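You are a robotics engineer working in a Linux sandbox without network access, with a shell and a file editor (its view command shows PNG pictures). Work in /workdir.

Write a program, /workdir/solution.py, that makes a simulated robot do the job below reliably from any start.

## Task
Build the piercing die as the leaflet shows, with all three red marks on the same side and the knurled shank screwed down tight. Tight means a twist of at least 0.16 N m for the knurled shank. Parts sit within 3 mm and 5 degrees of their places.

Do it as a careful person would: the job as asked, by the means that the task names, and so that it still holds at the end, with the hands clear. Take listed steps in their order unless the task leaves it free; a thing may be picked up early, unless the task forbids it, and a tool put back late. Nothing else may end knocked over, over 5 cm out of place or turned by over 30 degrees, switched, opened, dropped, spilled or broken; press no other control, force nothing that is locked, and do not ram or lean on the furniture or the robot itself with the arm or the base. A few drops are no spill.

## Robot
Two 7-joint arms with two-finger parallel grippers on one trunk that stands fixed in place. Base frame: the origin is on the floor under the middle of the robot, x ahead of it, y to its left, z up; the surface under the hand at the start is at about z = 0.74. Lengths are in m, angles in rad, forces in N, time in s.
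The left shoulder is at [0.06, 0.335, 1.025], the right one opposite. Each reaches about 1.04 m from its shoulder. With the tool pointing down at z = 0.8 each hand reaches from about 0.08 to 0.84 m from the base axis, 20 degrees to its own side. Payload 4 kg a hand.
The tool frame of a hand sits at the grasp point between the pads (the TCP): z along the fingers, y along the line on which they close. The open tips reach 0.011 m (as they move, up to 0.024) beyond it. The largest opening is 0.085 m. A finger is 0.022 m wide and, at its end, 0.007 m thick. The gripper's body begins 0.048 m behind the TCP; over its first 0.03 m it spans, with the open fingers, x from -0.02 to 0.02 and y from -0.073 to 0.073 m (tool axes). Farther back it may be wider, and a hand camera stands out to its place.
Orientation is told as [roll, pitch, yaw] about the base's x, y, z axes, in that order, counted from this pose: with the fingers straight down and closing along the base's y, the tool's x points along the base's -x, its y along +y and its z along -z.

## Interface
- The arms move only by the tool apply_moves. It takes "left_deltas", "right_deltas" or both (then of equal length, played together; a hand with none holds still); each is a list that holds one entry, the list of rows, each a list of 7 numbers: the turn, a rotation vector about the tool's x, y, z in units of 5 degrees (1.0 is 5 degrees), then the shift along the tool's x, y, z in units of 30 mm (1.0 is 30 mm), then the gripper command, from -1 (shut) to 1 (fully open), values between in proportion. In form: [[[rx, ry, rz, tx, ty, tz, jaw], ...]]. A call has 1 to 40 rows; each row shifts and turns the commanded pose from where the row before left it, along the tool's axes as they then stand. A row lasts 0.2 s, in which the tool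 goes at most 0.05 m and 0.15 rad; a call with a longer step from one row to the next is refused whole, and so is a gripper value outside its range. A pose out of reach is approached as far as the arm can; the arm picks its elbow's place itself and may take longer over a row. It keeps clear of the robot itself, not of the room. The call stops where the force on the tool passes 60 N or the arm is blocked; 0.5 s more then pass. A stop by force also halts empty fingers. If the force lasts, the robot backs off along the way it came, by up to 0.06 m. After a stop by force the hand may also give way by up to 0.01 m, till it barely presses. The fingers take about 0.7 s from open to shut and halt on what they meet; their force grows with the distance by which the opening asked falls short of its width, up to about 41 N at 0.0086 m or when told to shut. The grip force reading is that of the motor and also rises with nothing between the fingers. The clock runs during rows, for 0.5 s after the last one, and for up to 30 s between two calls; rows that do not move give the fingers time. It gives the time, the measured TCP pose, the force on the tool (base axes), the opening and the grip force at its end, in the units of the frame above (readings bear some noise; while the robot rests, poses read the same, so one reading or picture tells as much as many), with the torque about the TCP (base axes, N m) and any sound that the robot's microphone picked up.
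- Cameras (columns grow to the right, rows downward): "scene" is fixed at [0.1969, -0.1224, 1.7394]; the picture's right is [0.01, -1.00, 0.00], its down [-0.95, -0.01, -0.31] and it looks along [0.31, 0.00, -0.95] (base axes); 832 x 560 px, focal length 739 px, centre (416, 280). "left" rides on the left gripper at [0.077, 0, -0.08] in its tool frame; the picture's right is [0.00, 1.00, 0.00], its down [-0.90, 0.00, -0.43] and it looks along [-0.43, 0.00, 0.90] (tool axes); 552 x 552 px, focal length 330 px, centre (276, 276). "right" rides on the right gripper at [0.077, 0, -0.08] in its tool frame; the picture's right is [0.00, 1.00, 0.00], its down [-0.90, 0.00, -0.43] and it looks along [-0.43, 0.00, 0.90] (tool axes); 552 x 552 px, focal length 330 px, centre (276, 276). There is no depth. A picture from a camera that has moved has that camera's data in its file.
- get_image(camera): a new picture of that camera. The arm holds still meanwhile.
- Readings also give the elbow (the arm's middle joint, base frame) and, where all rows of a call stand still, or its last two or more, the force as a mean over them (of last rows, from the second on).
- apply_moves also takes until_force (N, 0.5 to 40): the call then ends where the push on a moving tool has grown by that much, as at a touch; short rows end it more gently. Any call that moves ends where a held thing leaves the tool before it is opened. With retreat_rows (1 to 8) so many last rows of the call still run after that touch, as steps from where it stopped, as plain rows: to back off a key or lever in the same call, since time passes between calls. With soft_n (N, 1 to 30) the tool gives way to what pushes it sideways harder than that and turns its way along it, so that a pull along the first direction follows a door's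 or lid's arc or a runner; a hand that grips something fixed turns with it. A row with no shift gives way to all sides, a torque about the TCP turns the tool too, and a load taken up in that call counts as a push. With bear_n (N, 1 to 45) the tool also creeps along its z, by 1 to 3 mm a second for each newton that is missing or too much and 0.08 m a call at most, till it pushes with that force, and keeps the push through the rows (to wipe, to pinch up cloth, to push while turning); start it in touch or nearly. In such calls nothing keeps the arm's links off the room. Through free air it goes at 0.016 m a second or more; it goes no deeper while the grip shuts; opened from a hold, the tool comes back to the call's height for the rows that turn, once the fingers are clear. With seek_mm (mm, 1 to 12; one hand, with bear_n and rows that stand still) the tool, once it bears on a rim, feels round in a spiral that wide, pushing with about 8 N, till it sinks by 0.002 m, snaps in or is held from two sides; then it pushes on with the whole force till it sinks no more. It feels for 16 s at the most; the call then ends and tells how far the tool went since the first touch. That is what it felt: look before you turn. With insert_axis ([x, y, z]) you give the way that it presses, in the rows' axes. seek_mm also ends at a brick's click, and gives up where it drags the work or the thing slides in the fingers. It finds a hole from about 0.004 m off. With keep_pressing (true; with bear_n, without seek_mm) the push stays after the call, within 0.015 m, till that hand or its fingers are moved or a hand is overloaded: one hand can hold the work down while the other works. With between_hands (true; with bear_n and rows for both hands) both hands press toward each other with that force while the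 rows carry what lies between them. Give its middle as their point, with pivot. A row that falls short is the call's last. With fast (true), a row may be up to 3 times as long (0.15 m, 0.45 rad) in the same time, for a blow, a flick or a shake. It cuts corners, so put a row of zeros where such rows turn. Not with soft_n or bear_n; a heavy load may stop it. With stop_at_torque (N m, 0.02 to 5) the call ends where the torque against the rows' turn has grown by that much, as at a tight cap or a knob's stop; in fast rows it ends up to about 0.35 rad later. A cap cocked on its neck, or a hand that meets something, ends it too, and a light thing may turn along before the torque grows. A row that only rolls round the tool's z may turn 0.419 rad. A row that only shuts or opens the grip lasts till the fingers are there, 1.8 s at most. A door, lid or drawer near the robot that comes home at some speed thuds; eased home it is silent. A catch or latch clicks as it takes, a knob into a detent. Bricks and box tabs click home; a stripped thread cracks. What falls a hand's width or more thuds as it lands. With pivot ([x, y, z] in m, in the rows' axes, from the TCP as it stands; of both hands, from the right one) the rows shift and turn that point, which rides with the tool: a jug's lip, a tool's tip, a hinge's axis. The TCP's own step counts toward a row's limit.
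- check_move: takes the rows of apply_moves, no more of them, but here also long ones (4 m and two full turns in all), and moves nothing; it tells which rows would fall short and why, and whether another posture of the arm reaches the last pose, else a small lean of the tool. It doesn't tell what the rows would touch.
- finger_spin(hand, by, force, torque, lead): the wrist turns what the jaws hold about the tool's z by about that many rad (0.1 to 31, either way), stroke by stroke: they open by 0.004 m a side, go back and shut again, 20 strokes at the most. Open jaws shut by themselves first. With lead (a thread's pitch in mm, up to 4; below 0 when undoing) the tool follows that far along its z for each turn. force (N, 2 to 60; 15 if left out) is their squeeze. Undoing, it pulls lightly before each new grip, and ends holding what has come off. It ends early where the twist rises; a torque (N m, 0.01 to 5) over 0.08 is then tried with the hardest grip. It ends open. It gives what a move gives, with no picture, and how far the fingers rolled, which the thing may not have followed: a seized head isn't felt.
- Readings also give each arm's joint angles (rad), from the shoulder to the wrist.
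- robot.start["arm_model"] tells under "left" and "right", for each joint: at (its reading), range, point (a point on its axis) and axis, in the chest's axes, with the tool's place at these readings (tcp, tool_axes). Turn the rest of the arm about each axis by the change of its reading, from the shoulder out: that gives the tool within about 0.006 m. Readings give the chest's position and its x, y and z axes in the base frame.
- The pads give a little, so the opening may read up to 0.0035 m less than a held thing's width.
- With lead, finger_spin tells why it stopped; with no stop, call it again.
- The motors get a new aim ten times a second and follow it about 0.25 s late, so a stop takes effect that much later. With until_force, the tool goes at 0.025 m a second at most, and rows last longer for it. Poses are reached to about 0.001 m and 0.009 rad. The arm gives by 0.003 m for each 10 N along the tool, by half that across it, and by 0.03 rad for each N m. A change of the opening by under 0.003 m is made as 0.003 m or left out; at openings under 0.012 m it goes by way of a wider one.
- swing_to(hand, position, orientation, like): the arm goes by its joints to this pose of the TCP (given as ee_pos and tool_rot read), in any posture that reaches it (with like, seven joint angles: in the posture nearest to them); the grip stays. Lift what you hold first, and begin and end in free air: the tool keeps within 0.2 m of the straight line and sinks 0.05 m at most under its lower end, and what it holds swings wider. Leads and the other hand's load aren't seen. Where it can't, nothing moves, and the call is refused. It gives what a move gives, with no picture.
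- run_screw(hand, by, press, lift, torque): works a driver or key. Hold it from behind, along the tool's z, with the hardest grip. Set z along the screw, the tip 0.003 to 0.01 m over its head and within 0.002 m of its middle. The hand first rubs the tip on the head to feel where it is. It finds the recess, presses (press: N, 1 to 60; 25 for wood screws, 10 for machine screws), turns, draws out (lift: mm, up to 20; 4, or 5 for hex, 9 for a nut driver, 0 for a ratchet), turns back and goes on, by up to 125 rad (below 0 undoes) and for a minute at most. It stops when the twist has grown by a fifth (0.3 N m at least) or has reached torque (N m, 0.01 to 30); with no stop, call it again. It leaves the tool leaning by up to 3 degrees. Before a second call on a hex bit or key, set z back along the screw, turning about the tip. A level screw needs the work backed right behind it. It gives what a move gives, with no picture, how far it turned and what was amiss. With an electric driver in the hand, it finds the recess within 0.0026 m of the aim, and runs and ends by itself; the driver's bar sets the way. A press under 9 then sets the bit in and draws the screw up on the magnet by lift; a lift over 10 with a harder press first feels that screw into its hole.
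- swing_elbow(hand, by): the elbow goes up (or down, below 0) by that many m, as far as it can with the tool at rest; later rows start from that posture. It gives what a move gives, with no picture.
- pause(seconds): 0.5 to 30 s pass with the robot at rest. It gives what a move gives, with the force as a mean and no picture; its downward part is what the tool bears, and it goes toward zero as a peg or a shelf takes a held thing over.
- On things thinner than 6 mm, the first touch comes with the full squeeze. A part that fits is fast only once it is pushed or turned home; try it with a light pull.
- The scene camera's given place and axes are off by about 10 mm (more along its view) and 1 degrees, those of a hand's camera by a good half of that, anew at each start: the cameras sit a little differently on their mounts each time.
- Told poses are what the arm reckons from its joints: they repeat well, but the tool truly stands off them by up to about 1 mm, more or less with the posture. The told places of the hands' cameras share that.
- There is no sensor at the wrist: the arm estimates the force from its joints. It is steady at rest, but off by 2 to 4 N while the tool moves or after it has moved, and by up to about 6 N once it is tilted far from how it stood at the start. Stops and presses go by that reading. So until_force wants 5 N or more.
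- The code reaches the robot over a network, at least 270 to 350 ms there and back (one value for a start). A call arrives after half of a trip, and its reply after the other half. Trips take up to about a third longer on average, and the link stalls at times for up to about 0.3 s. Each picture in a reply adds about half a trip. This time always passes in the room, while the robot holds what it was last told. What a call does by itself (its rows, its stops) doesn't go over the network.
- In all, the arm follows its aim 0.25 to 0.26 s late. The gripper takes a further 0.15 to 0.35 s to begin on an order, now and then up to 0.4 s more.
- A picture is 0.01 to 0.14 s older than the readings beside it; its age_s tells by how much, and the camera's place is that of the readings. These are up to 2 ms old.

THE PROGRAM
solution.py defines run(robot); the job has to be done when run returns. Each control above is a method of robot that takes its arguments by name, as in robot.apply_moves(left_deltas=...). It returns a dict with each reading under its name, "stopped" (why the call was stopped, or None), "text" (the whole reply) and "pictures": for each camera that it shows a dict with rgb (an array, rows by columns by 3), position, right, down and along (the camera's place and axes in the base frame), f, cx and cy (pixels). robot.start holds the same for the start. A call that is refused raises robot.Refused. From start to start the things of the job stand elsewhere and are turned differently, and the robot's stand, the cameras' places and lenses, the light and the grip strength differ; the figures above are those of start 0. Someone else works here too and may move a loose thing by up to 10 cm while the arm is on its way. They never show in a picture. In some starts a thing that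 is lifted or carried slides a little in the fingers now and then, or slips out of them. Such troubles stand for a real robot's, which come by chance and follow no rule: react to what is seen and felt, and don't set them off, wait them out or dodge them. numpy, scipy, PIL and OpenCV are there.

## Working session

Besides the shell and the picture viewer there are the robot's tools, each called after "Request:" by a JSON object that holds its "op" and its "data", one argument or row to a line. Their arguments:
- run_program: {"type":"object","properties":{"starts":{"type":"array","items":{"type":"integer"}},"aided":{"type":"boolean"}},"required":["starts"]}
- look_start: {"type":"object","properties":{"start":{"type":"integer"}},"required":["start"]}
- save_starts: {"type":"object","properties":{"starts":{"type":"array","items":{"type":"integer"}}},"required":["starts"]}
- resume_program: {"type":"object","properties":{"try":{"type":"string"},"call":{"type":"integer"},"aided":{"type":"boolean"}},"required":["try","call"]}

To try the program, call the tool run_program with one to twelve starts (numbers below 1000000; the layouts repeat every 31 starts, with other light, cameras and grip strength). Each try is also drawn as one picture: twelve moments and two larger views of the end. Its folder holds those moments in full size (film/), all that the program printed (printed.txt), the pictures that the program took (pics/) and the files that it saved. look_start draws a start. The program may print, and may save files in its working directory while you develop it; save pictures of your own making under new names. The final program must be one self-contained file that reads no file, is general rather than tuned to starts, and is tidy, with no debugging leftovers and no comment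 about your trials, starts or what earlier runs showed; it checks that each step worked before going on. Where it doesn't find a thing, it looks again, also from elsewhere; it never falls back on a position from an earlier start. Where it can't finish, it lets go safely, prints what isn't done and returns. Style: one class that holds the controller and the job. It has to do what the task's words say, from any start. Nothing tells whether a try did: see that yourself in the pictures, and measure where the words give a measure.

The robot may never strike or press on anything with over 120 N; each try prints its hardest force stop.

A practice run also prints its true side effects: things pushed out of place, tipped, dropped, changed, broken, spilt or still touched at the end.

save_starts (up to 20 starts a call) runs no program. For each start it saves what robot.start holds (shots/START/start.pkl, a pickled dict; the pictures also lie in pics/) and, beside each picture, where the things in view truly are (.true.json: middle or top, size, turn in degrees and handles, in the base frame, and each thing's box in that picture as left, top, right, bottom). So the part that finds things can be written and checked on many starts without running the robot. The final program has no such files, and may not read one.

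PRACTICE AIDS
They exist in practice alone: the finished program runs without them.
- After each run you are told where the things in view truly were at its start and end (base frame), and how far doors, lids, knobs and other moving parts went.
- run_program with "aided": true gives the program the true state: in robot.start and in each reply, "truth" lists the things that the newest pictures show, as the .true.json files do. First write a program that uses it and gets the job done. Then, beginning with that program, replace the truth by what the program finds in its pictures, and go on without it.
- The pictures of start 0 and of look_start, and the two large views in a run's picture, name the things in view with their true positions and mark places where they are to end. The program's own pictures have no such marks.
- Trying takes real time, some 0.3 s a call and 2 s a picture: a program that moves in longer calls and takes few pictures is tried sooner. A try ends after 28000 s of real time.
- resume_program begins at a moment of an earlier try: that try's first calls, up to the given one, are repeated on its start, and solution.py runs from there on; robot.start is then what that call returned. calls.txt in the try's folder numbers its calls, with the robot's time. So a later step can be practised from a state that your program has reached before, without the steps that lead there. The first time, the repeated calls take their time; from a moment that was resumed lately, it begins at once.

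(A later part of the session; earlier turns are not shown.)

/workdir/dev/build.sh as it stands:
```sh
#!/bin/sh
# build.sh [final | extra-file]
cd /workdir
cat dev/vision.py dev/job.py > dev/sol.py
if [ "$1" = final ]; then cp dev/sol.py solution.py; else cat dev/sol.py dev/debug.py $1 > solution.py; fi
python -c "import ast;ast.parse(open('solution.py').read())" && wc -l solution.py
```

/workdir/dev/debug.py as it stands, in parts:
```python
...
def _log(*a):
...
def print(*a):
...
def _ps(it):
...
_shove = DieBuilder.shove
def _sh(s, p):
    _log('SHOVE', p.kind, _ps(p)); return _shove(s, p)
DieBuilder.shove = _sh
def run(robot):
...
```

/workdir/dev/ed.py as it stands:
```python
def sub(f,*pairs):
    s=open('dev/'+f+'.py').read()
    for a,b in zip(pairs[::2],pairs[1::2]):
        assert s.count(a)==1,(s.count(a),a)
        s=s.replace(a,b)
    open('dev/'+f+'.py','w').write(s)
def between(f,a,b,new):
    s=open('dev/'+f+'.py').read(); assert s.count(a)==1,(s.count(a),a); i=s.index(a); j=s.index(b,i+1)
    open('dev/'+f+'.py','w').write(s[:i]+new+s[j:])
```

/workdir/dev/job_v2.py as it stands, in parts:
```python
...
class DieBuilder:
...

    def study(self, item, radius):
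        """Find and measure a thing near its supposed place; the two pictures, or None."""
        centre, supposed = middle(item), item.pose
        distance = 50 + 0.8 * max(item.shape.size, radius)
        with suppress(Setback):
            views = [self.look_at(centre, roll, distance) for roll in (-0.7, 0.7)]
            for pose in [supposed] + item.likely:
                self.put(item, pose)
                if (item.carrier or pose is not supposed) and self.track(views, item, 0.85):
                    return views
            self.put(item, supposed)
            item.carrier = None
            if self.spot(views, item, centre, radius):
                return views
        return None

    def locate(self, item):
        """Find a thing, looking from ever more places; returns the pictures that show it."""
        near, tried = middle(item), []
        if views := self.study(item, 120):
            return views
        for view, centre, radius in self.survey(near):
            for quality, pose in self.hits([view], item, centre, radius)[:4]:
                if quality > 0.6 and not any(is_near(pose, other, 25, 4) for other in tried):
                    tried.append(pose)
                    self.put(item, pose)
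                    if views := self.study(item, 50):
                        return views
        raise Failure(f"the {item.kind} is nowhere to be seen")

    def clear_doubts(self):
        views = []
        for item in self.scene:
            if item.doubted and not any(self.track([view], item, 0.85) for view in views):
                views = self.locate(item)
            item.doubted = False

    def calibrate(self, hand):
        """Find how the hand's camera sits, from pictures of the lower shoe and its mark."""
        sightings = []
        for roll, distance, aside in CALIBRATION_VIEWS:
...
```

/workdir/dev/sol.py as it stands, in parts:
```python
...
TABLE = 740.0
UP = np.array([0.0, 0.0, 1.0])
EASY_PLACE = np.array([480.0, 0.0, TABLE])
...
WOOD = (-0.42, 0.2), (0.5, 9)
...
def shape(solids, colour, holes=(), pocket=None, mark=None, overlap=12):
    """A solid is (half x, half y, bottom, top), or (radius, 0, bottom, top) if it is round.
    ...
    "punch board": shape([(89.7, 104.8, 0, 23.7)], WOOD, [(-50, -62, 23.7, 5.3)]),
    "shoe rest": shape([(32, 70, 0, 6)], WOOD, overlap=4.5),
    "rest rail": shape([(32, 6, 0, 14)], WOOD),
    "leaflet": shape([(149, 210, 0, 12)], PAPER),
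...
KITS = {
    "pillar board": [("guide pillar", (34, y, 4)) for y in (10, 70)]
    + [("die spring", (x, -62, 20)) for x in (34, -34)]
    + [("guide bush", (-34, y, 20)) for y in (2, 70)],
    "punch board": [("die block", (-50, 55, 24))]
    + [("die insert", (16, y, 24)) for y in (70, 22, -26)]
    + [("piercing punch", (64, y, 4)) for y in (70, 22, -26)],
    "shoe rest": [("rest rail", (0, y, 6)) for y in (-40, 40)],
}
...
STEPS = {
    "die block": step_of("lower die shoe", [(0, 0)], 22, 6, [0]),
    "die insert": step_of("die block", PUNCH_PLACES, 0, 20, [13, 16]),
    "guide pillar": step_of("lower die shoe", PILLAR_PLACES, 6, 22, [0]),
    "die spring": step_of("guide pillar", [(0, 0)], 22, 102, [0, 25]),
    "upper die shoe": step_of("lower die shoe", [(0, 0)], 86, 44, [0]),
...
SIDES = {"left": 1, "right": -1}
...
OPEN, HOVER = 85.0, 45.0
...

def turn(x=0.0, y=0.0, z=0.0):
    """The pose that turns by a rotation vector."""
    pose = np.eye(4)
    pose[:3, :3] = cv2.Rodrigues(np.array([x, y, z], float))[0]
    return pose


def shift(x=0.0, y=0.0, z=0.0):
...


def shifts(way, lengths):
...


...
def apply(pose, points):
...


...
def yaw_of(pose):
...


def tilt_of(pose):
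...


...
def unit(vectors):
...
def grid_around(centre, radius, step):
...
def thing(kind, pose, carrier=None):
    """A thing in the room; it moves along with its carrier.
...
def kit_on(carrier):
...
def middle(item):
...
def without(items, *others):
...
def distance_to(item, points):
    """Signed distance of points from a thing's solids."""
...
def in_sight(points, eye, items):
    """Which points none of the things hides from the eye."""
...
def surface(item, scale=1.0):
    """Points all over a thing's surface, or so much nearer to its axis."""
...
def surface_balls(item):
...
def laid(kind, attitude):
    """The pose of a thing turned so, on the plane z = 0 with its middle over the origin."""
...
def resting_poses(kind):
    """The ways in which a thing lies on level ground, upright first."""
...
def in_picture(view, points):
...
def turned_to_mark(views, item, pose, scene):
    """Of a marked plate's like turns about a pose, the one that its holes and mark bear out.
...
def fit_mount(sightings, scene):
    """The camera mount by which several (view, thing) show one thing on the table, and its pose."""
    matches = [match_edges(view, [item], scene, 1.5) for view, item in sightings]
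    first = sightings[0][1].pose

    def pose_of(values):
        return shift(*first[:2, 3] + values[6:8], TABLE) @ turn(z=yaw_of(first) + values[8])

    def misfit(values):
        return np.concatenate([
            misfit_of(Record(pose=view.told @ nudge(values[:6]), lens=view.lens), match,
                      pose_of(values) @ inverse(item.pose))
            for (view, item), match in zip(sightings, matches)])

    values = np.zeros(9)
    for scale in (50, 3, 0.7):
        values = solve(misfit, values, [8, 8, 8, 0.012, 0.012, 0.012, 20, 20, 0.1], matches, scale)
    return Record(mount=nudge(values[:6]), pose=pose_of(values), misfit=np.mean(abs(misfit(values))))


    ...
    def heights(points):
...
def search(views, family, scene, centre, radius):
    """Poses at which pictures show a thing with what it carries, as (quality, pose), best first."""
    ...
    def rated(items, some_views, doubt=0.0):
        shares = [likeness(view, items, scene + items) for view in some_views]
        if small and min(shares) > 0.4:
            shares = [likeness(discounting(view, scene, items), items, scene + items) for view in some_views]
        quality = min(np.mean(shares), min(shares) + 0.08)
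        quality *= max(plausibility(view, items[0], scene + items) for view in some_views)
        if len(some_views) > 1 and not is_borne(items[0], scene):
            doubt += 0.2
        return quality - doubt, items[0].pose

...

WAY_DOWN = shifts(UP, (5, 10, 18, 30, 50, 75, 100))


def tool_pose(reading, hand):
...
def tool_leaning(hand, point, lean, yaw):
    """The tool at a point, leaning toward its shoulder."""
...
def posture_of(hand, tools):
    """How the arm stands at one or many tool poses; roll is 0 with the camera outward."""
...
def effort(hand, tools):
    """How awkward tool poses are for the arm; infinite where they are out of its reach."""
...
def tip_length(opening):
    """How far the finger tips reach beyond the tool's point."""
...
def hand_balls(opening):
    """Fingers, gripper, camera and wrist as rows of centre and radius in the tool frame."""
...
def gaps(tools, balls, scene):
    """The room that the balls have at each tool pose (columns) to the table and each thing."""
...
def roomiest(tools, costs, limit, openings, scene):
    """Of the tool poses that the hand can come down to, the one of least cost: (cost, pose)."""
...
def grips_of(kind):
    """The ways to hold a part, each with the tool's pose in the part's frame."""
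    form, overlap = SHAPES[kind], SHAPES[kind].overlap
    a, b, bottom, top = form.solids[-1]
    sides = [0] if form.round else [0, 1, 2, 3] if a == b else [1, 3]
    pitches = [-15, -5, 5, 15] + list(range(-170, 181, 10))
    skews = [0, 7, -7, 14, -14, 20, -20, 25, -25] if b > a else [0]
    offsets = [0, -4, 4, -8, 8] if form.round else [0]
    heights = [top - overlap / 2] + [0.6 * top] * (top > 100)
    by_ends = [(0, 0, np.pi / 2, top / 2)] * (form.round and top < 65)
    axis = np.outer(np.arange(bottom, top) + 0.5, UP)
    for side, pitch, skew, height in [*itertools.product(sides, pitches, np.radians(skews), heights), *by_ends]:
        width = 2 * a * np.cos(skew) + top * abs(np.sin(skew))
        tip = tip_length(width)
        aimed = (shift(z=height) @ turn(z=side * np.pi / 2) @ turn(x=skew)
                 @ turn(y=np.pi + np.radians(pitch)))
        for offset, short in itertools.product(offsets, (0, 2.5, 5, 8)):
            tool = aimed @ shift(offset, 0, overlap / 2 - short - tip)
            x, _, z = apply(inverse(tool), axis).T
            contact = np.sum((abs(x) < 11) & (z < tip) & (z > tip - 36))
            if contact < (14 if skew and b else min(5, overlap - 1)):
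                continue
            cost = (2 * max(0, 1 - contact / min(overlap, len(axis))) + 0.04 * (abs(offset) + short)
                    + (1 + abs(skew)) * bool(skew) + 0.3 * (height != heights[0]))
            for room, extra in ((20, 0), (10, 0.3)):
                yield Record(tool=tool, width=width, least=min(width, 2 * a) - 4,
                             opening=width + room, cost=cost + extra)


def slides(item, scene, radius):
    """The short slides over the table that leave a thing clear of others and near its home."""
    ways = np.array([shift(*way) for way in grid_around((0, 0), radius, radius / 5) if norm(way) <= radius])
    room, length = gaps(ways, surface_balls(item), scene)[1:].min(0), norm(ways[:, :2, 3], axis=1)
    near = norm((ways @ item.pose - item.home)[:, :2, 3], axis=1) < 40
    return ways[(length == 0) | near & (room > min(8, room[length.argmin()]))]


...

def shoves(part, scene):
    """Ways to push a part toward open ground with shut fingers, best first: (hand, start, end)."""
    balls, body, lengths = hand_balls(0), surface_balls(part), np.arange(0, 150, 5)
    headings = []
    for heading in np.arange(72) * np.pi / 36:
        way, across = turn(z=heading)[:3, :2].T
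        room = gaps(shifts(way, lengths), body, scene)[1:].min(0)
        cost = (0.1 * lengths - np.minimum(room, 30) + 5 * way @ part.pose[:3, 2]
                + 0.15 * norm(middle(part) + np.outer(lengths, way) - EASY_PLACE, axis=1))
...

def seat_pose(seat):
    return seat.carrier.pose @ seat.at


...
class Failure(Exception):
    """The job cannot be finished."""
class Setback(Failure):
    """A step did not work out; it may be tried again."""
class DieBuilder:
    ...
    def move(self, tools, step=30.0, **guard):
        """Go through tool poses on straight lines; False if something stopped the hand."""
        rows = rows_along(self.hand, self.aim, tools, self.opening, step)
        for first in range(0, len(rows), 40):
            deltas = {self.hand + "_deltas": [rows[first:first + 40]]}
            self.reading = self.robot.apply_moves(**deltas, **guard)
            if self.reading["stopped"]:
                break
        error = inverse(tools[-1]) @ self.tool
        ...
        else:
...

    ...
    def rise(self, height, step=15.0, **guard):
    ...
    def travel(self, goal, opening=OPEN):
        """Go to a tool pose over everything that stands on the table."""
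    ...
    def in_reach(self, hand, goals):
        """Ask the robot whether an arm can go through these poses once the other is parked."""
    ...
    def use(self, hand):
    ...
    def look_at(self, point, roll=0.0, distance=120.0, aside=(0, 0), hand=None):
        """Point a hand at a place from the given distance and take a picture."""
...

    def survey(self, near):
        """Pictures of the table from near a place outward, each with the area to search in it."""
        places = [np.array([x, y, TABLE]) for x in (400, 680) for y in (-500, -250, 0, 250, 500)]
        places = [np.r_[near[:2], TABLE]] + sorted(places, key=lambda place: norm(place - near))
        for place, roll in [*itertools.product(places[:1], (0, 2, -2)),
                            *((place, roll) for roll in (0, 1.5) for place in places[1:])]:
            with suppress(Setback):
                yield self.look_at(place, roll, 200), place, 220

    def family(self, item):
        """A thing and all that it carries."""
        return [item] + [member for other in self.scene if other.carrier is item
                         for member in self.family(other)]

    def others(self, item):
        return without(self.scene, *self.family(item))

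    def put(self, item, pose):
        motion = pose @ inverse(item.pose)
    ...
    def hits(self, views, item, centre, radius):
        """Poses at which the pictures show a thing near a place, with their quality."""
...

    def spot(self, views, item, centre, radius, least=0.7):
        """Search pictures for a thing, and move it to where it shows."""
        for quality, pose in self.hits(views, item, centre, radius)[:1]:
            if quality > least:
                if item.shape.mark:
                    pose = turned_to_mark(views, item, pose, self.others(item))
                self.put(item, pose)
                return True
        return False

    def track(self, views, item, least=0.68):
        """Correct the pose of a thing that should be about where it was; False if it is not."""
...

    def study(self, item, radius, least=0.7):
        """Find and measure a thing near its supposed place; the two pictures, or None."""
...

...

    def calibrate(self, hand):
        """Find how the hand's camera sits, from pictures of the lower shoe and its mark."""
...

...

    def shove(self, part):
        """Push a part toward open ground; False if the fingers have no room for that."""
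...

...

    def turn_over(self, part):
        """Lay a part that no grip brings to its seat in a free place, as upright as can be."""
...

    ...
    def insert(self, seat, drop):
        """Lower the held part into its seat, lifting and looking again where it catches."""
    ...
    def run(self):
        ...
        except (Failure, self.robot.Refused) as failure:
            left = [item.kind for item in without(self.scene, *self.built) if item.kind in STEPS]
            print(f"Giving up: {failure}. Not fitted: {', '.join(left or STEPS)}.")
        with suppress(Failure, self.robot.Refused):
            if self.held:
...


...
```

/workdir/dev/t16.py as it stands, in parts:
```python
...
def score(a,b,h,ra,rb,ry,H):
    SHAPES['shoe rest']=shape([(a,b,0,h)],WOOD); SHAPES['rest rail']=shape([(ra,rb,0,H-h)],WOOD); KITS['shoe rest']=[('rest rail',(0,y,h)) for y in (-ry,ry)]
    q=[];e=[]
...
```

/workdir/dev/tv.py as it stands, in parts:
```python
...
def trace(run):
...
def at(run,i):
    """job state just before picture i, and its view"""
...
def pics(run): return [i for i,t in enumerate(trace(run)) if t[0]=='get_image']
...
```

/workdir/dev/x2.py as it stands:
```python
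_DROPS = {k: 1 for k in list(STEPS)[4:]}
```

```bash
cd /workdir && cat > dev/e.py <<'E'
import sys; sys.path.insert(0,'dev')
from ed import *
sub('vision','shape([(32, 70, 0, 6)], WOOD, overlap=4.5)','shape([(32.8, 69.9, 0, 8.2)], WOOD, overlap=6)',
 'shape([(32, 6, 0, 14)], WOOD)','shape([(32.8, 5.1, 0, 11.7)], WOOD)',
 '("rest rail", (0, y, 6))','("rest rail", (0, y, 8))',
 'if small and min(shares) > 0.4:','if (small or kind == "shoe rest") and min(shares) > 0.4:',
 'doubt += 0.2','doubt += 0.3')
sub('job','offsets = [0, -4, 4, -8, 8] if form.round else [0]','offsets = [0, -4, 4, -8, 8] if form.round else [0, -10, 10]',
 'itertools.product(offsets, (0, 2.5, 5, 8))','itertools.product(offsets, (0, 2.5, 5, 8, 11))',
 '''+ (1 + abs(skew)) * bool(skew) + 0.3 * (height != heights[0]))''','''+ (1 + abs(skew)) * bool(skew) + bool(offset and b) + 0.3 * (height != heights[0]))''',
 'axis=1) < 40\n','axis=1) < 44\n')
between('job','def shoves','def seat_pose','''def escapes(part, scene):
    """The slides that take a part toward open ground, best first."""
    if part.kind == "upper die shoe":  # it pushes its light rest along
        scene = [item for item in scene if "rest" not in item.kind]
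    body, lengths, found = surface_balls(part), np.arange(0, 150, 5), []
    for heading in np.arange(72) * np.pi / 36:
        way = turn(z=heading)[:3, 0]
        room = gaps(shifts(way, lengths), body, scene)[1:].min(0)
        cost = (0.1 * lengths - np.minimum(room, 30) + 5 * way @ part.pose[:3, 2]
                + 0.15 * norm(middle(part) + np.outer(lengths, way) - EASY_PLACE, axis=1))
        useless = (lengths < 25) | (room < min(room[0] + 8, 20)) & (cost > cost[0] - 3)
        cost[useless | (np.minimum.accumulate(room) < min(room[0], 0) - 1)] = np.inf
        if cost.min() < np.inf:
            found.append((cost.min(), way * lengths[cost.argmin()]))
    return [slide for _, slide in sorted(found, key=first)]


def retreats(item, part, scene):
    """The slides that take a thing clearly farther from a part, best first."""
    ways = slides(item, without(scene, part), 32)
    gain = gaps(inverse(ways), surface_balls(part), [item])[1] - distance_to(item, surface(part)).min()
    return [ways[index, :3, 3] for index in np.argsort(-gain)[:3] if gain[index] > 6]


def shoves(item, slide, scene, load):
    """Ways to push a thing and its load along with shut fingers, best first: (hand, start, end)."""
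    balls, way, steps = hand_balls(0), unit(slide), np.arange(0, 150, 5)
    across, top = np.cross(UP, way) * max(1, item.shape.size / 35), surface(item)[:, 2].max()
    options = []
    for hand, lean, twist, aside, depth in itertools.product(
            SIDES, (0, 0.12, 0.25, 0.5, 0.8, -0.2), np.arange(4) * np.pi / 2, (0, 5, -5, 9, -9), (11, 7)):
        tip = np.r_[middle(item)[:2], top - depth] + aside * across
        tool = tool_leaning(hand, tip, lean, np.arctan2(way[1], way[0]) + twist) @ shift(z=-tip_length(0))
        cost = effort(hand, shifts(way, (-item.shape.size / 2, norm(slide))) @ tool).max()
        options.append((cost + 0.1 * (abs(aside) - depth), hand, tool))
    for cost, hand, tool in sorted(options, key=first):
        if cost == np.inf:
            break
        backward = shifts(-way, steps) @ tool
        for index in np.flatnonzero(gaps(backward, balls, [item])[1] < 1.5)[-1:]:
            for run_up in (7, 4):
                start = shift(*-run_up * way) @ backward[index]
                path = shifts(way, np.linspace(0, norm(slide) + run_up, 25)) @ start
                if (gaps(WAY_DOWN @ start, balls, scene + load + [item]).min() > 0.5
                        and gaps(path, balls, scene).min() > 0.5):
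                    yield hand, start, path[-1]
                    break


''')
sub('vision','def turn(x=0.0','''def first(entry):
    return entry[0]


def turn(x=0.0''')
between('job','    def survey','    def family','''    def survey(self, near):
        """Pictures of the least seen parts of the table round a place, with the areas to search."""
        grid = np.pad(grid_around((630, 0), 640, 16), [(0, 0), (0, 1)], constant_values=TABLE + 6)
        grid = grid[abs(grid[:, 0] - 630) < 320]
        grid = grid[in_sight(grid, EASY_PLACE + 5000 * UP, self.scene)]
        grid = grid[np.min([distance_to(item, grid) for item in self.scene], axis=0) > 8]
        chance = np.exp(-norm((grid - near)[:, :2], axis=1) / 120)
        for roll in (0.3, -0.3, 1.1, -1.1) * 8:
            place = grid[chance.argmax()]
            distance = norm(grid - place, axis=1)
            chance[distance < 40] *= 0.3
            with suppress(Setback):
                view = self.look_at(place, roll, 190)
                seen = in_picture(view, grid) & in_sight(grid, view.pose[:3, 3], self.scene + view.blinds)
                chance[seen & (distance < 200)] *= 0.1
                yield view, place, 220

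''')
between('job','    def spot','    def track','''    def spot(self, views, item, centre, radius, least=0.7):
        """Search pictures for a thing and move it to where it shows: how well it does, or 0."""
        for quality, pose in self.hits(views, item, centre, radius)[:1]:
            if quality > least:
                if item.shape.mark:
                    pose = turned_to_mark(views, item, pose, self.others(item))
                self.put(item, pose)
                return quality
        return 0.0

''')
between('job','    def study','    def calibrate','''    def study(self, item, radius):
        """Look for a thing near its supposed place from two sides: (quality, pose, pictures)."""
        centre, supposed = middle(item), item.pose
        distance = 50 + 0.8 * max(item.shape.size, radius)
        try:
            views = [self.look_at(centre, roll, distance) for roll in (-0.7, 0.7)]
        except Setback:
            return 0.0, supposed, []
        taken = [middle(other) for other in self.others(item) if other.kind == item.kind]
        for pose in [supposed] * bool(item.carrier) + item.likely:
            self.put(item, pose)
            if all(norm(middle(item) - place) > 10 for place in taken) and self.track(views, item, 0.85):
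                return 1.0, item.pose, views
        self.put(item, supposed)
        item.carrier = None
        return self.spot(views, item, centre, radius, 0.55), item.pose, views

    def locate(self, item):
        """Find a thing, looking from ever more places; returns the pictures that show it.

        A faint sighting is believed once other places have shown nothing better.
        """
        survey, tried, least = self.survey(middle(item)), [], 0.7
        best = self.study(item, 120)
        while best[0] <= least:
            view, *area = next(survey, [None])
            if not view:
                raise Failure(f"the {item.kind} is nowhere to be seen")
            for quality, pose in self.hits([view], item, *area)[:4]:
                place = middle(thing(item.kind, pose))
                if quality > 0.58 and best[0] <= 0.7 and all(
                        norm(place - other) > 25 or quality > before + 0.1 for before, other in tried):
                    tried.append((quality, place))
                    self.put(item, pose)
                    best = max(best, self.study(item, 50), key=first)
            least *= 0.965
        self.put(item, best[1])
        return best[2]

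    def clear_doubts(self):
        views = []
        for item in self.scene:
            if item.doubted and not (item.carrier and any(self.track([view], item, 0.85) for view in views)):
                views = self.locate(item)
                if self.rest and norm(middle(self.rest) - middle(item)) < 150:
                    self.spot(views, self.rest, middle(self.rest), 100)
            item.doubted = False

''')
between('job','    def shove(self','    def turn_over','''    def shove(self, item, slide):
        """Push a thing along with shut fingers; False if they have no room for that."""
        ways = shoves(item, slide, self.others(item), self.family(item)[1:])
        for hand, start, end in itertools.islice(ways, 3):
            if self.in_reach(hand, [shift(z=HOVER) @ start, start, end]):
                self.use(hand)
                self.travel(shift(z=HOVER) @ start, 0.0)
                if self.move([start], step=5, until_force=10):
                    item.doubted = True
                    self.move([end], step=4, until_force=15 if item.shape.round else 35)
                    self.put(item, shift(*slide) @ item.pose)
                    self.move([shift(*-6 * unit(slide)) @ self.aim], step=4)
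                self.rise(HOVER)
                return True
        return False

    def draw(self, board, slide):
        """Press on a board with shut fingers and draw it along; False if they have no room."""
        spots = np.pad(grid_around((0, 0), 40, 10), [(0, 0), (0, 1)])
        top, options = apply(board.pose, UP * (board.shape.height + 8)), []
        for hand in SIDES:
            tools = np.array([tool_leaning(hand, top + spot, lean, yaw) @ shift(z=-tip_length(0))
                              for spot in spots for lean in (0, 0.25) for yaw in np.arange(8) * np.pi / 4])
            costs = effort(hand, tools) + effort(hand, shift(*slide) @ tools)
            costs += 0.05 * np.repeat(norm(spots, axis=1), 16)
            options.append((*roomiest(tools, costs, np.inf, [0.0], self.scene), hand))
        _, tool, hand = min(options, key=first)
        if tool is None:
            return False
        self.use(hand)
        self.travel(shift(z=20) @ tool, 0.0)
        self.rise(-35, step=4, until_force=6)
        board.doubted, pressing = True, shift(z=-2) @ self.aim
        self.move([pressing, shift(*slide) @ pressing], step=2, until_force=30)
        self.put(board, shift(*slide) @ board.pose)
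        self.rise(HOVER)
        return True

    def frees(self, item, slide, part):
        """Whether the fingers could take a part once a thing beside it is slid away."""
        pose = item.pose
        self.put(item, shift(*slide) @ pose)
        plan = self.plan(part, part.pose, 0)
        self.put(item, pose)
        return plan is not None

    def set_free(self, part):
        """Make room for the fingers by sliding the part, or a thing beside it, a little."""
        part.doubted, part.carrier = True, None
        self.bad_picks.clear()
        moves = [(1, part, slide) for slide in escapes(part, self.others(part))]
        for item in self.scene:
            beside = (distance_to(item, surface(part)).min() < 30
                      and surface(part)[:, 2].min() < TABLE + item.shape.height - 3)
            if beside and (item.kind in KITS or item is self.base):
                moves += [(0 if self.frees(item, slide, part) else self.chance.uniform(0.9, 2), item, slide)
                          for slide in retreats(item, part, self.others(item))]
        for _, item, slide in sorted(moves, key=first):
            if self.shove(item, slide) or item.kind in KITS and self.draw(item, slide):
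                return
        raise Setback(f"the fingers have no room at the {part.kind}")

''')
sub('job','''            print(f"Giving up: {failure}. Not fitted: {', '.join(left or STEPS)}.")''','''            print(f"Giving up: {failure}. Not fitted: {', '.join(left) or 'nothing'}.")''',
'''            left = [item.kind for item in without(self.scene, *self.built) if item.kind in STEPS]
''','''            left = [item.kind for item in without(self.scene, *self.built) if item.kind in STEPS]
            left = left if len(self.built) > 1 else STEPS
''',
'for first in range(0, len(rows), 40):','for begin in range(0, len(rows), 40):','rows[first:first + 40]','rows[begin:begin + 40]')
sub('vision','first = sightings[0][1].pose','guess = sightings[0][1].pose','shift(*first[:2, 3] + values[6:8], TABLE) @ turn(z=yaw_of(first) + values[8])','shift(*guess[:2, 3] + values[6:8], TABLE) @ turn(z=yaw_of(guess) + values[8])')
import re
for f in ('job','vision'):
    s=open(f'dev/{f}.py').read(); s=re.sub(r'key=lambda (\w+): \1\[0\]','key=first',s); open(f'dev/{f}.py','w').write(s)
between('debug','def _sh(s, p)','DieBuilder.shove = _sh','''def _sh(s, p, w):
    a = _ps(p); r = _shove(s, p, w)
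    if r: _log('SHOVE', p.kind, a, np.round(w))
    return r
''')
E
python dev/e.py; sh dev/build.sh dev/x2.py; cat > dev/t9.py <<'E'
from tv import *
# random drops: can the planner get the part to its seat?
run=sys.argv[1].replace('_','_start'); N=int(sys.argv[2]); T=trace(run); P=pics(run)
k=next((n for n,i in enumerate(P) if T[i][3]['held']),len(P))-1
j,v=at(run,P[k]); j.bad_picks=[]; j.built=[j.base]; rng=np.random.default_rng(0)
j.scene=[t for t in j.scene if t.kind!='rest rail']+kit_on(j.rest)
fm=lambda r:'%s%.1f l%.0f/%.0f'%(r.hand[0],r.cost,*[np.degrees(posture_of(r.hand,t).lean) for t in (r.pick,r.place)])
def take(part,plan): o.append('lay '+fm(plan)); part.pose=plan.place@inverse(plan.pick)@part.pose; o.append('t%.0f'%np.degrees(tilt_of(part.pose)))
j.take=take; j.set_down=lambda t:None
j.travel=j.move=j.rise=lambda *a,**k:True
sh,dr=j.shove,j.draw
def w(f,n):
    def g(i,s):
        r=f(i,s)
        if r: o.append('%s:%s%s'%(n,i.kind.split()[-1][:4],np.int32(s[:2]).tolist()))
        return r
    return g
j.shove,j.draw=w(sh,'sh'),w(dr,'dr')
for kind,step in STEPS.items():
    seats=[Record(carrier=c,at=shift(x,y,step.foot),**vars(step)) for c in j.built if c.kind==step.on for x,y in step.places]
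    for n,(part,seat) in enumerate(zip([t for t in j.scene if t.kind==kind],seats)):
        if n==0 and (len(sys.argv)<4 or sys.argv[3] in kind):
          home=middle(part); t0=time.time(); O=[]; part.carrier=None; keep=[t.pose for t in j.scene]
          for trial in range(N):
            for t,p in zip(j.scene,keep): t.pose=p
            if 'upper' in kind:
                x=j.base.pose[0,3]+79+rng.uniform(0,6); part.pose=shift(x,j.base.pose[1,3]+(home[1]-j.base.pose[1,3])*rng.random(),TABLE)@laid(kind,turn(y=np.pi*(trial%2)))
                while distance_to(part,surface(j.rest)).min()<1+trial*2: j.put(j.rest,shift(1)@j.rest.pose)
            while 'upper' not in kind:
                xy=home+(middle(j.base)-home)*rng.random()**.5+rng.normal(0,35,3); R=resting_poses(kind)[part.shape.round:]
                part.pose=shift(*xy[:2],TABLE+rng.choice([0,20,24,28]))@turn(z=rng.uniform(0,6.3))@R[rng.integers(len(R))]
                S=surface(part); low=np.r_[xy[:2],S[:,2].min()-2]; oth=without(j.scene,part)
                if min(distance_to(t,S).min() for t in oth)>-.1 and (low[2]<TABLE or min(distance_to(t,[low])[0] for t in oth)<0): break
            o=['t%.0f z%.0f'%(np.degrees(tilt_of(part.pose)),surface(part)[:,2].min()-740)]
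            for _ in range(7):
                for drop in step.drops:
                    r=j.plan(part,shift(z=drop)@seat_pose(seat),seat.depth+12-drop)
                    if r: break
                if r: o.append('OK '+fm(r)); break
                try: j.turn_over(part)
                except Setback: o.append('STUCK %s'%np.int32(middle(part)-middle(j.base))); break
            O.append(' '.join(o))
          for t,p in zip(j.scene,keep): t.pose=p
          print(kind,'%.0fs'%(time.time()-t0),' | '.join(O),flush=True)
        part.pose=seat_pose(seat); part.carrier=seat.carrier; j.built.append(part)
E
(python dev/t9.py 014_13 6 upper > /tmp/a.txt 2>&1 & python dev/t9.py 014_19 6 upper > /tmp/b.txt 2>&1; wait); cat /tmp/a.txt /tmp/b.txt
```

```text
1782 solution.py
upper die shoe 48s t0 z0 sh:shoe[-32, 0] OK r1.7 l0/0 | t180 z0 sh:shoe[-32, 0] lay l6.4 l30/60 t90 OK r4.6 l60/30 | t0 z0 sh:shoe[-32, 0] OK r1.6 l0/0 | t180 z0 sh:shoe[-32, 0] lay l6.3 l40/50 t90 OK r4.6 l60/30 | t0 z0 sh:shoe[-32, 0] OK r1.6 l0/0 | t180 z0 sh:shoe[-32, 0] lay l6.0 l30/60 t90 OK l4.2 l50/40
upper die shoe 62s t0 z0 sh:shoe[-32, 0] OK l1.2 l0/0 | t180 z0 sh:shoe[-32, 0] lay l6.4 l30/60 t90 lay r5.5 l50/40 t0 OK l1.0 l0/0 | t0 z0 sh:shoe[-32, 0] OK l1.1 l0/0 | t180 z0 sh:shoe[-32, 0] lay l6.4 l30/60 t90 lay r5.5 l50/40 t0 OK l0.9 l0/0 | t0 z0 sh:shoe[-32, 0] OK l1.1 l0/0 | t180 z0 sh:shoe[-32, 0] lay l6.0 l30/60 t90 lay r5.5 l50/40 t0 OK l0.9 l0/0
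```

```bash
cd /workdir && (timeout 560 python dev/t9.py 014_20 7 > /tmp/a.txt 2>&1 & timeout 560 python dev/t9.py 014_13 7 > /tmp/b.txt 2>&1; wait); cat /tmp/a.txt; echo; cat /tmp/b.txt
```

```text
die block 3s t90 z28 OK r5.5 l60/30 | t90 z28 OK l5.9 l60/30 | t90 z0 lay r0.7 l0/0 t90 OK r6.3 l40/50 | t90 z28 lay r4.3 l50/40 t0 OK r0.4 l0/0 | t90 z28 lay r6.3 l60/30 t0 OK r0.3 l0/0 | t90 z24 OK r6.9 l60/30 | t90 z28 OK r6.3 l40/50
die insert 37s t90 z28 OK l6.1 l60/30 | t90 z28 OK r5.9 l30/60 | t90 z28 OK l5.9 l60/30 | t90 z0 lay r0.6 l0/0 t90 OK l5.6 l60/30 | t90 z28 OK r5.8 l33/60 | t90 z24 OK l5.9 l60/30 | t90 z28 lay l3.5 l0/0 t90 OK l5.6 l60/30
guide pillar 5s t90 z28 OK r4.5 l42/50 | t90 z28 OK r4.1 l50/40 | t90 z28 OK r4.4 l42/50 | t90 z0 OK r6.0 l30/60 | t90 z0 OK l5.6 l30/60 | t90 z28 OK r4.5 l42/50 | t90 z28 OK r4.4 l42/50
die spring 4s t90 z0 OK r4.3 l30/60 | t90 z28 OK r4.1 l52/40 | t90 z0 OK r4.3 l40/50 | t90 z0 OK r4.7 l40/50 | t90 z0 OK l5.9 l30/60 | t90 z0 OK l5.1 l33/60 | t90 z28 OK l4.6 l42/50
upper die shoe 78s t0 z0 sh:shoe[-19, -25] OK l2.3 l0/0 | t180 z0 sh:shoe[-19, -12] dr:rest[6, 6] lay l7.0 l30/60 t90 OK r4.8 l60/30 | t0 z0 sh:shoe[23, 65] OK l3.4 l0/0 | t180 z0 sh:shoe[-19, -25] lay l7.6 l30/60 t90 OK r4.6 l60/30 | t0 z0 sh:shoe[-19, -25] OK r3.0 l10/10 | t180 z0 sh:shoe[-19, -25] lay l6.6 l30/60 t90 OK r4.7 l60/30 | t0 z0 sh:shoe[-19, -25] OK l1.6 l0/0
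guide bush 31s t180 z0 lay l6.7 l60/47 t73 OK l3.8 l33/40 | t73 z28 OK l4.3 l19/60 | t73 z0 OK l3.8 l43/30 | t180 z0 lay l1.3 l0/0 t180 lay l6.6 l60/47 t73 OK l3.8 l33/40 | t180 z28 STUCK [30 49 28] | t73 z20 OK l3.7 l33/40 | t180 z0 lay l6.6 l60/47 t73 OK l3.8 l33/40
piercing punch 81s t86 z28 STUCK [ 35 -80  19] | t86 z28 lay r2.9 l16/6 t86 OK l5.6 l46/40 | t86 z0 sh:shoe[0, 31] OK l6.9 l26/60 | t86 z28 STUCK [ 40 -65  19] | t86 z0 OK r6.4 l26/60 | t86 z0 sh:shoe[-19, -25] lay r2.3 l14/14 t86 OK l6.1 l56/30 | t86 z28 STUCK [ 29 -32  19]
knurled shank 19s t109 z0 OK l5.7 l59/50 | t180 z0 sh:shoe[19, 19] sh:shan[-21, -12] sh:shan[17, 17] sh:shan[-16, -19] sh:shan[14, 20] sh:shan[-14, -20] sh:shan[14, 20] | t180 z0 sh:shoe[19, 6] sh:shan[-20, -14] sh:shan[-24, -4] sh:shan[24, 4] sh:shan[-24, -4] sh:shan[24, 4] sh:shan[-24, -4] | t109 z0 OK r5.4 l59/50 | t109 z0 sh:shoe[19, 19] lay l3.9 l9/60 t42 OK l1.6 l22/20 | t42 z0 OK l1.8 l2/40 | t180 z0 sh:shan[9, 33] sh:shan[0, 25] sh:shan[0, -25] sh:shan[0, 25] sh:shan[0, -25] sh:shan[0, 25] sh:shan[0, -25]

die block 5s t90 z28 OK r5.5 l60/30 | t90 z28 lay r4.3 l60/30 t0 OK r0.3 l0/0 | t90 z28 lay r4.3 l60/30 t0 OK r0.3 l0/0 | t90 z24 lay r4.4 l50/40 t0 OK r0.3 l0/0 | t90 z28 OK r5.5 l60/30 | t0 z28 OK r0.3 l0/0 | t90 z0 lay l1.5 l0/0 t90 lay r4.3 l60/30 t0 OK r0.3 l0/0
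die insert 34s t90 z28 lay r6.2 l30/60 t0 OK r0.3 l0/0 | t90 z28 OK l6.2 l61/30 | t90 z24 OK l6.0 l60/30 | t90 z28 OK l6.1 l60/30 | t90 z24 OK l5.9 l60/30 | t90 z28 OK r6.3 l41/60 | t90 z24 OK l6.0 l60/30
guide pillar 22s t90 z28 OK r4.2 l40/50 | t90 z28 OK r5.4 l60/30 | t90 z28 OK l5.1 l42/50 | t90 z0 lay l2.5 l15/0 t90 OK r5.4 l30/60 | t90 z28 OK r5.2 l42/50 | t90 z28 OK r4.7 l42/50 | t90 z20 lay l1.9 l0/0 t90 OK r5.6 l40/50
die spring 17s t90 z20 OK l5.5 l30/60 | t90 z0 OK r4.7 l40/50 | t90 z0 lay l3.5 l0/0 t90 OK r4.4 l40/50 | t90 z20 OK r5.0 l33/60 | t90 z0 lay r3.4 l0/0 t90 OK r4.3 l40/50 | t90 z20 OK r4.3 l40/50 | t90 z28 OK l4.4 l30/60
upper die shoe 43s t0 z0 sh:shoe[-32, 0] OK r1.6 l0/0 | t180 z0 sh:shoe[-32, 0] lay l6.5 l30/60 t90 OK l4.2 l50/40 | t0 z0 sh:shoe[-32, 0] OK r1.6 l0/0 | t180 z0 sh:shoe[-32, 0] lay l6.2 l40/50 t90 OK r4.6 l60/30 | t0 z0 sh:shoe[-32, 0] OK r1.5 l0/0 | t180 z0 sh:shoe[-32, 0] lay l6.0 l30/60 t90 OK l4.2 l50/40 | t0 z0 sh:shoe[-32, 0] OK r1.2 l0/0
guide bush 35s t73 z0 lay r3.2 l29/15 t73 OK r3.7 l33/40 | t73 z28 lay r2.5 l30/7 t73 OK r3.7 l33/40 | t180 z28 STUCK [32 54 28] | t180 z0 lay l1.9 l0/0 t180 lay l6.7 l60/47 t73 OK r3.6 l53/20 | t180 z20 lay l6.6 l60/47 t73 OK r3.8 l53/20 | t180 z0 lay l6.8 l60/47 t73 OK r3.6 l53/20 | t73 z20 OK r4.4 l19/60
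piercing punch 20s t86 z0 sh:shoe[-19, 25] lay r4.4 l4/4 t86 OK r5.6 l46/40 | t86 z0 sh:punc[-110, 0] lay l1.5 l4/4 t86 OK r5.6 l46/40 | t86 z24 lay r1.9 l14/14 t86 OK r5.6 l46/40 | t86 z28 OK r4.3 l36/50 | t86 z0 sh:shoe[-25, 19] lay r2.9 l4/4 t86 OK r5.6 l46/40 | t86 z0 OK r5.8 l26/60 | t86 z24 OK r5.8 l36/50
knurled shank 39s t42 z0 OK r1.6 l22/20 | t180 z0 sh:shan[-7, 28] sh:shan[20, 14] sh:shan[-24, 4] sh:shan[6, -24] sh:shan[-4, 24] sh:shan[4, -24] sh:shan[-4, 24] | t109 z0 OK r5.5 l49/60 | t42 z0 OK r1.7 l23/20 | t180 z0 sh:boar[-19, -25] sh:shan[23, 8] sh:shan[-20, -14] sh:shan[20, 14] sh:shan[-20, -14] sh:shan[20, 14] sh:shan[-20, -14] | t42 z24 OK r1.6 l23/20 | t109 z28 sh:shan[38, 32] sh:shan[13, -73] lay l5.2 l30/58 t42 OK r1.7 l12/30
```

```bash
cd /workdir && cat > dev/e.py <<'E'
import sys; sys.path.insert(0,'dev')
from ed import *
sub('job','''    return [ways[index, :3, 3] for index in np.argsort(-gain)[:3] if gain[index] > 6]''','''    gain -= 0.4 * norm(ways[:, :3, 3], axis=1)
    return [ways[index, :3, 3] for index in np.argsort(-gain)[:3] if gain[index] > 3]''',
'(0, 0.12, 0.25, 0.5, 0.8, -0.2), np.arange(4) * np.pi / 2, (0, 5, -5, 9, -9), (11, 7)):','SHOVE_LEANS, np.arange(4) * np.pi / 2, (0, 5, -5, 9, -9, 12, -12), (11, 7)):',
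'WAY_DOWN = shifts(UP, (5, 10, 18, 30, 50, 75, 100))\n','WAY_DOWN = shifts(UP, (5, 10, 18, 30, 50, 75, 100))\nSHOVE_LEANS = (0, 0.12, 0.25, 0.5, 0.8, -0.12, -0.25, -0.4)\n')
E
python dev/e.py; sh dev/build.sh dev/x2.py; (timeout 560 python dev/t9.py 014_20 12 punch > /tmp/a.txt 2>&1 & timeout 560 python dev/t9.py 014_19 12 punch > /tmp/b.txt 2>&1; wait); cat /tmp/a.txt; echo; cat /tmp/b.txt
```

```text
1784 solution.py
piercing punch 193s t86 z0 lay r4.7 l4/4 t86 OK l6.0 l46/40 | t86 z28 STUCK [ 29 -68  19] | t86 z24 OK r5.6 l46/40 | t86 z28 sh:punc[-12, 139] OK l4.3 l46/40 | t86 z0 lay l3.3 l14/14 t86 OK l5.9 l46/40 | t86 z28 lay l4.8 l16/4 t86 OK l5.7 l46/40 | t86 z24 OK l6.8 l52/40 | t86 z28 sh:punc[-37, -140] OK r4.9 l38/60 | t86 z24 lay r0.8 l4/4 t86 OK l5.9 l46/40 | t86 z24 OK l4.5 l29/60 | t86 z28 STUCK [ 35 -40  19] | t86 z0 sh:shoe[-19, -6] sh:punc[11, -32] lay r4.1 l34/34 t86 OK r5.7 l46/40

piercing punch 23s t86 z28 OK l6.6 l29/60 | t86 z0 lay r2.9 l6/6 t86 OK l5.7 l46/40 | t86 z28 OK l6.0 l26/60 | t86 z0 sh:shoe[-25, 19] OK l5.9 l26/60 | t86 z0 sh:boar[0, -32] lay r1.1 l4/4 t86 OK l5.7 l46/40 | t86 z0 sh:shoe[-32, 0] lay l0.9 l4/4 t86 OK l5.6 l46/40 | t86 z28 OK l5.4 l52/40 | t86 z28 OK r5.8 l38/60 | t86 z24 OK l5.0 l29/60 | t86 z28 OK l7.2 l38/60 | t86 z28 OK l5.5 l29/60 | t86 z0 lay r1.7 l4/4 t86 OK l5.6 l46/40
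```

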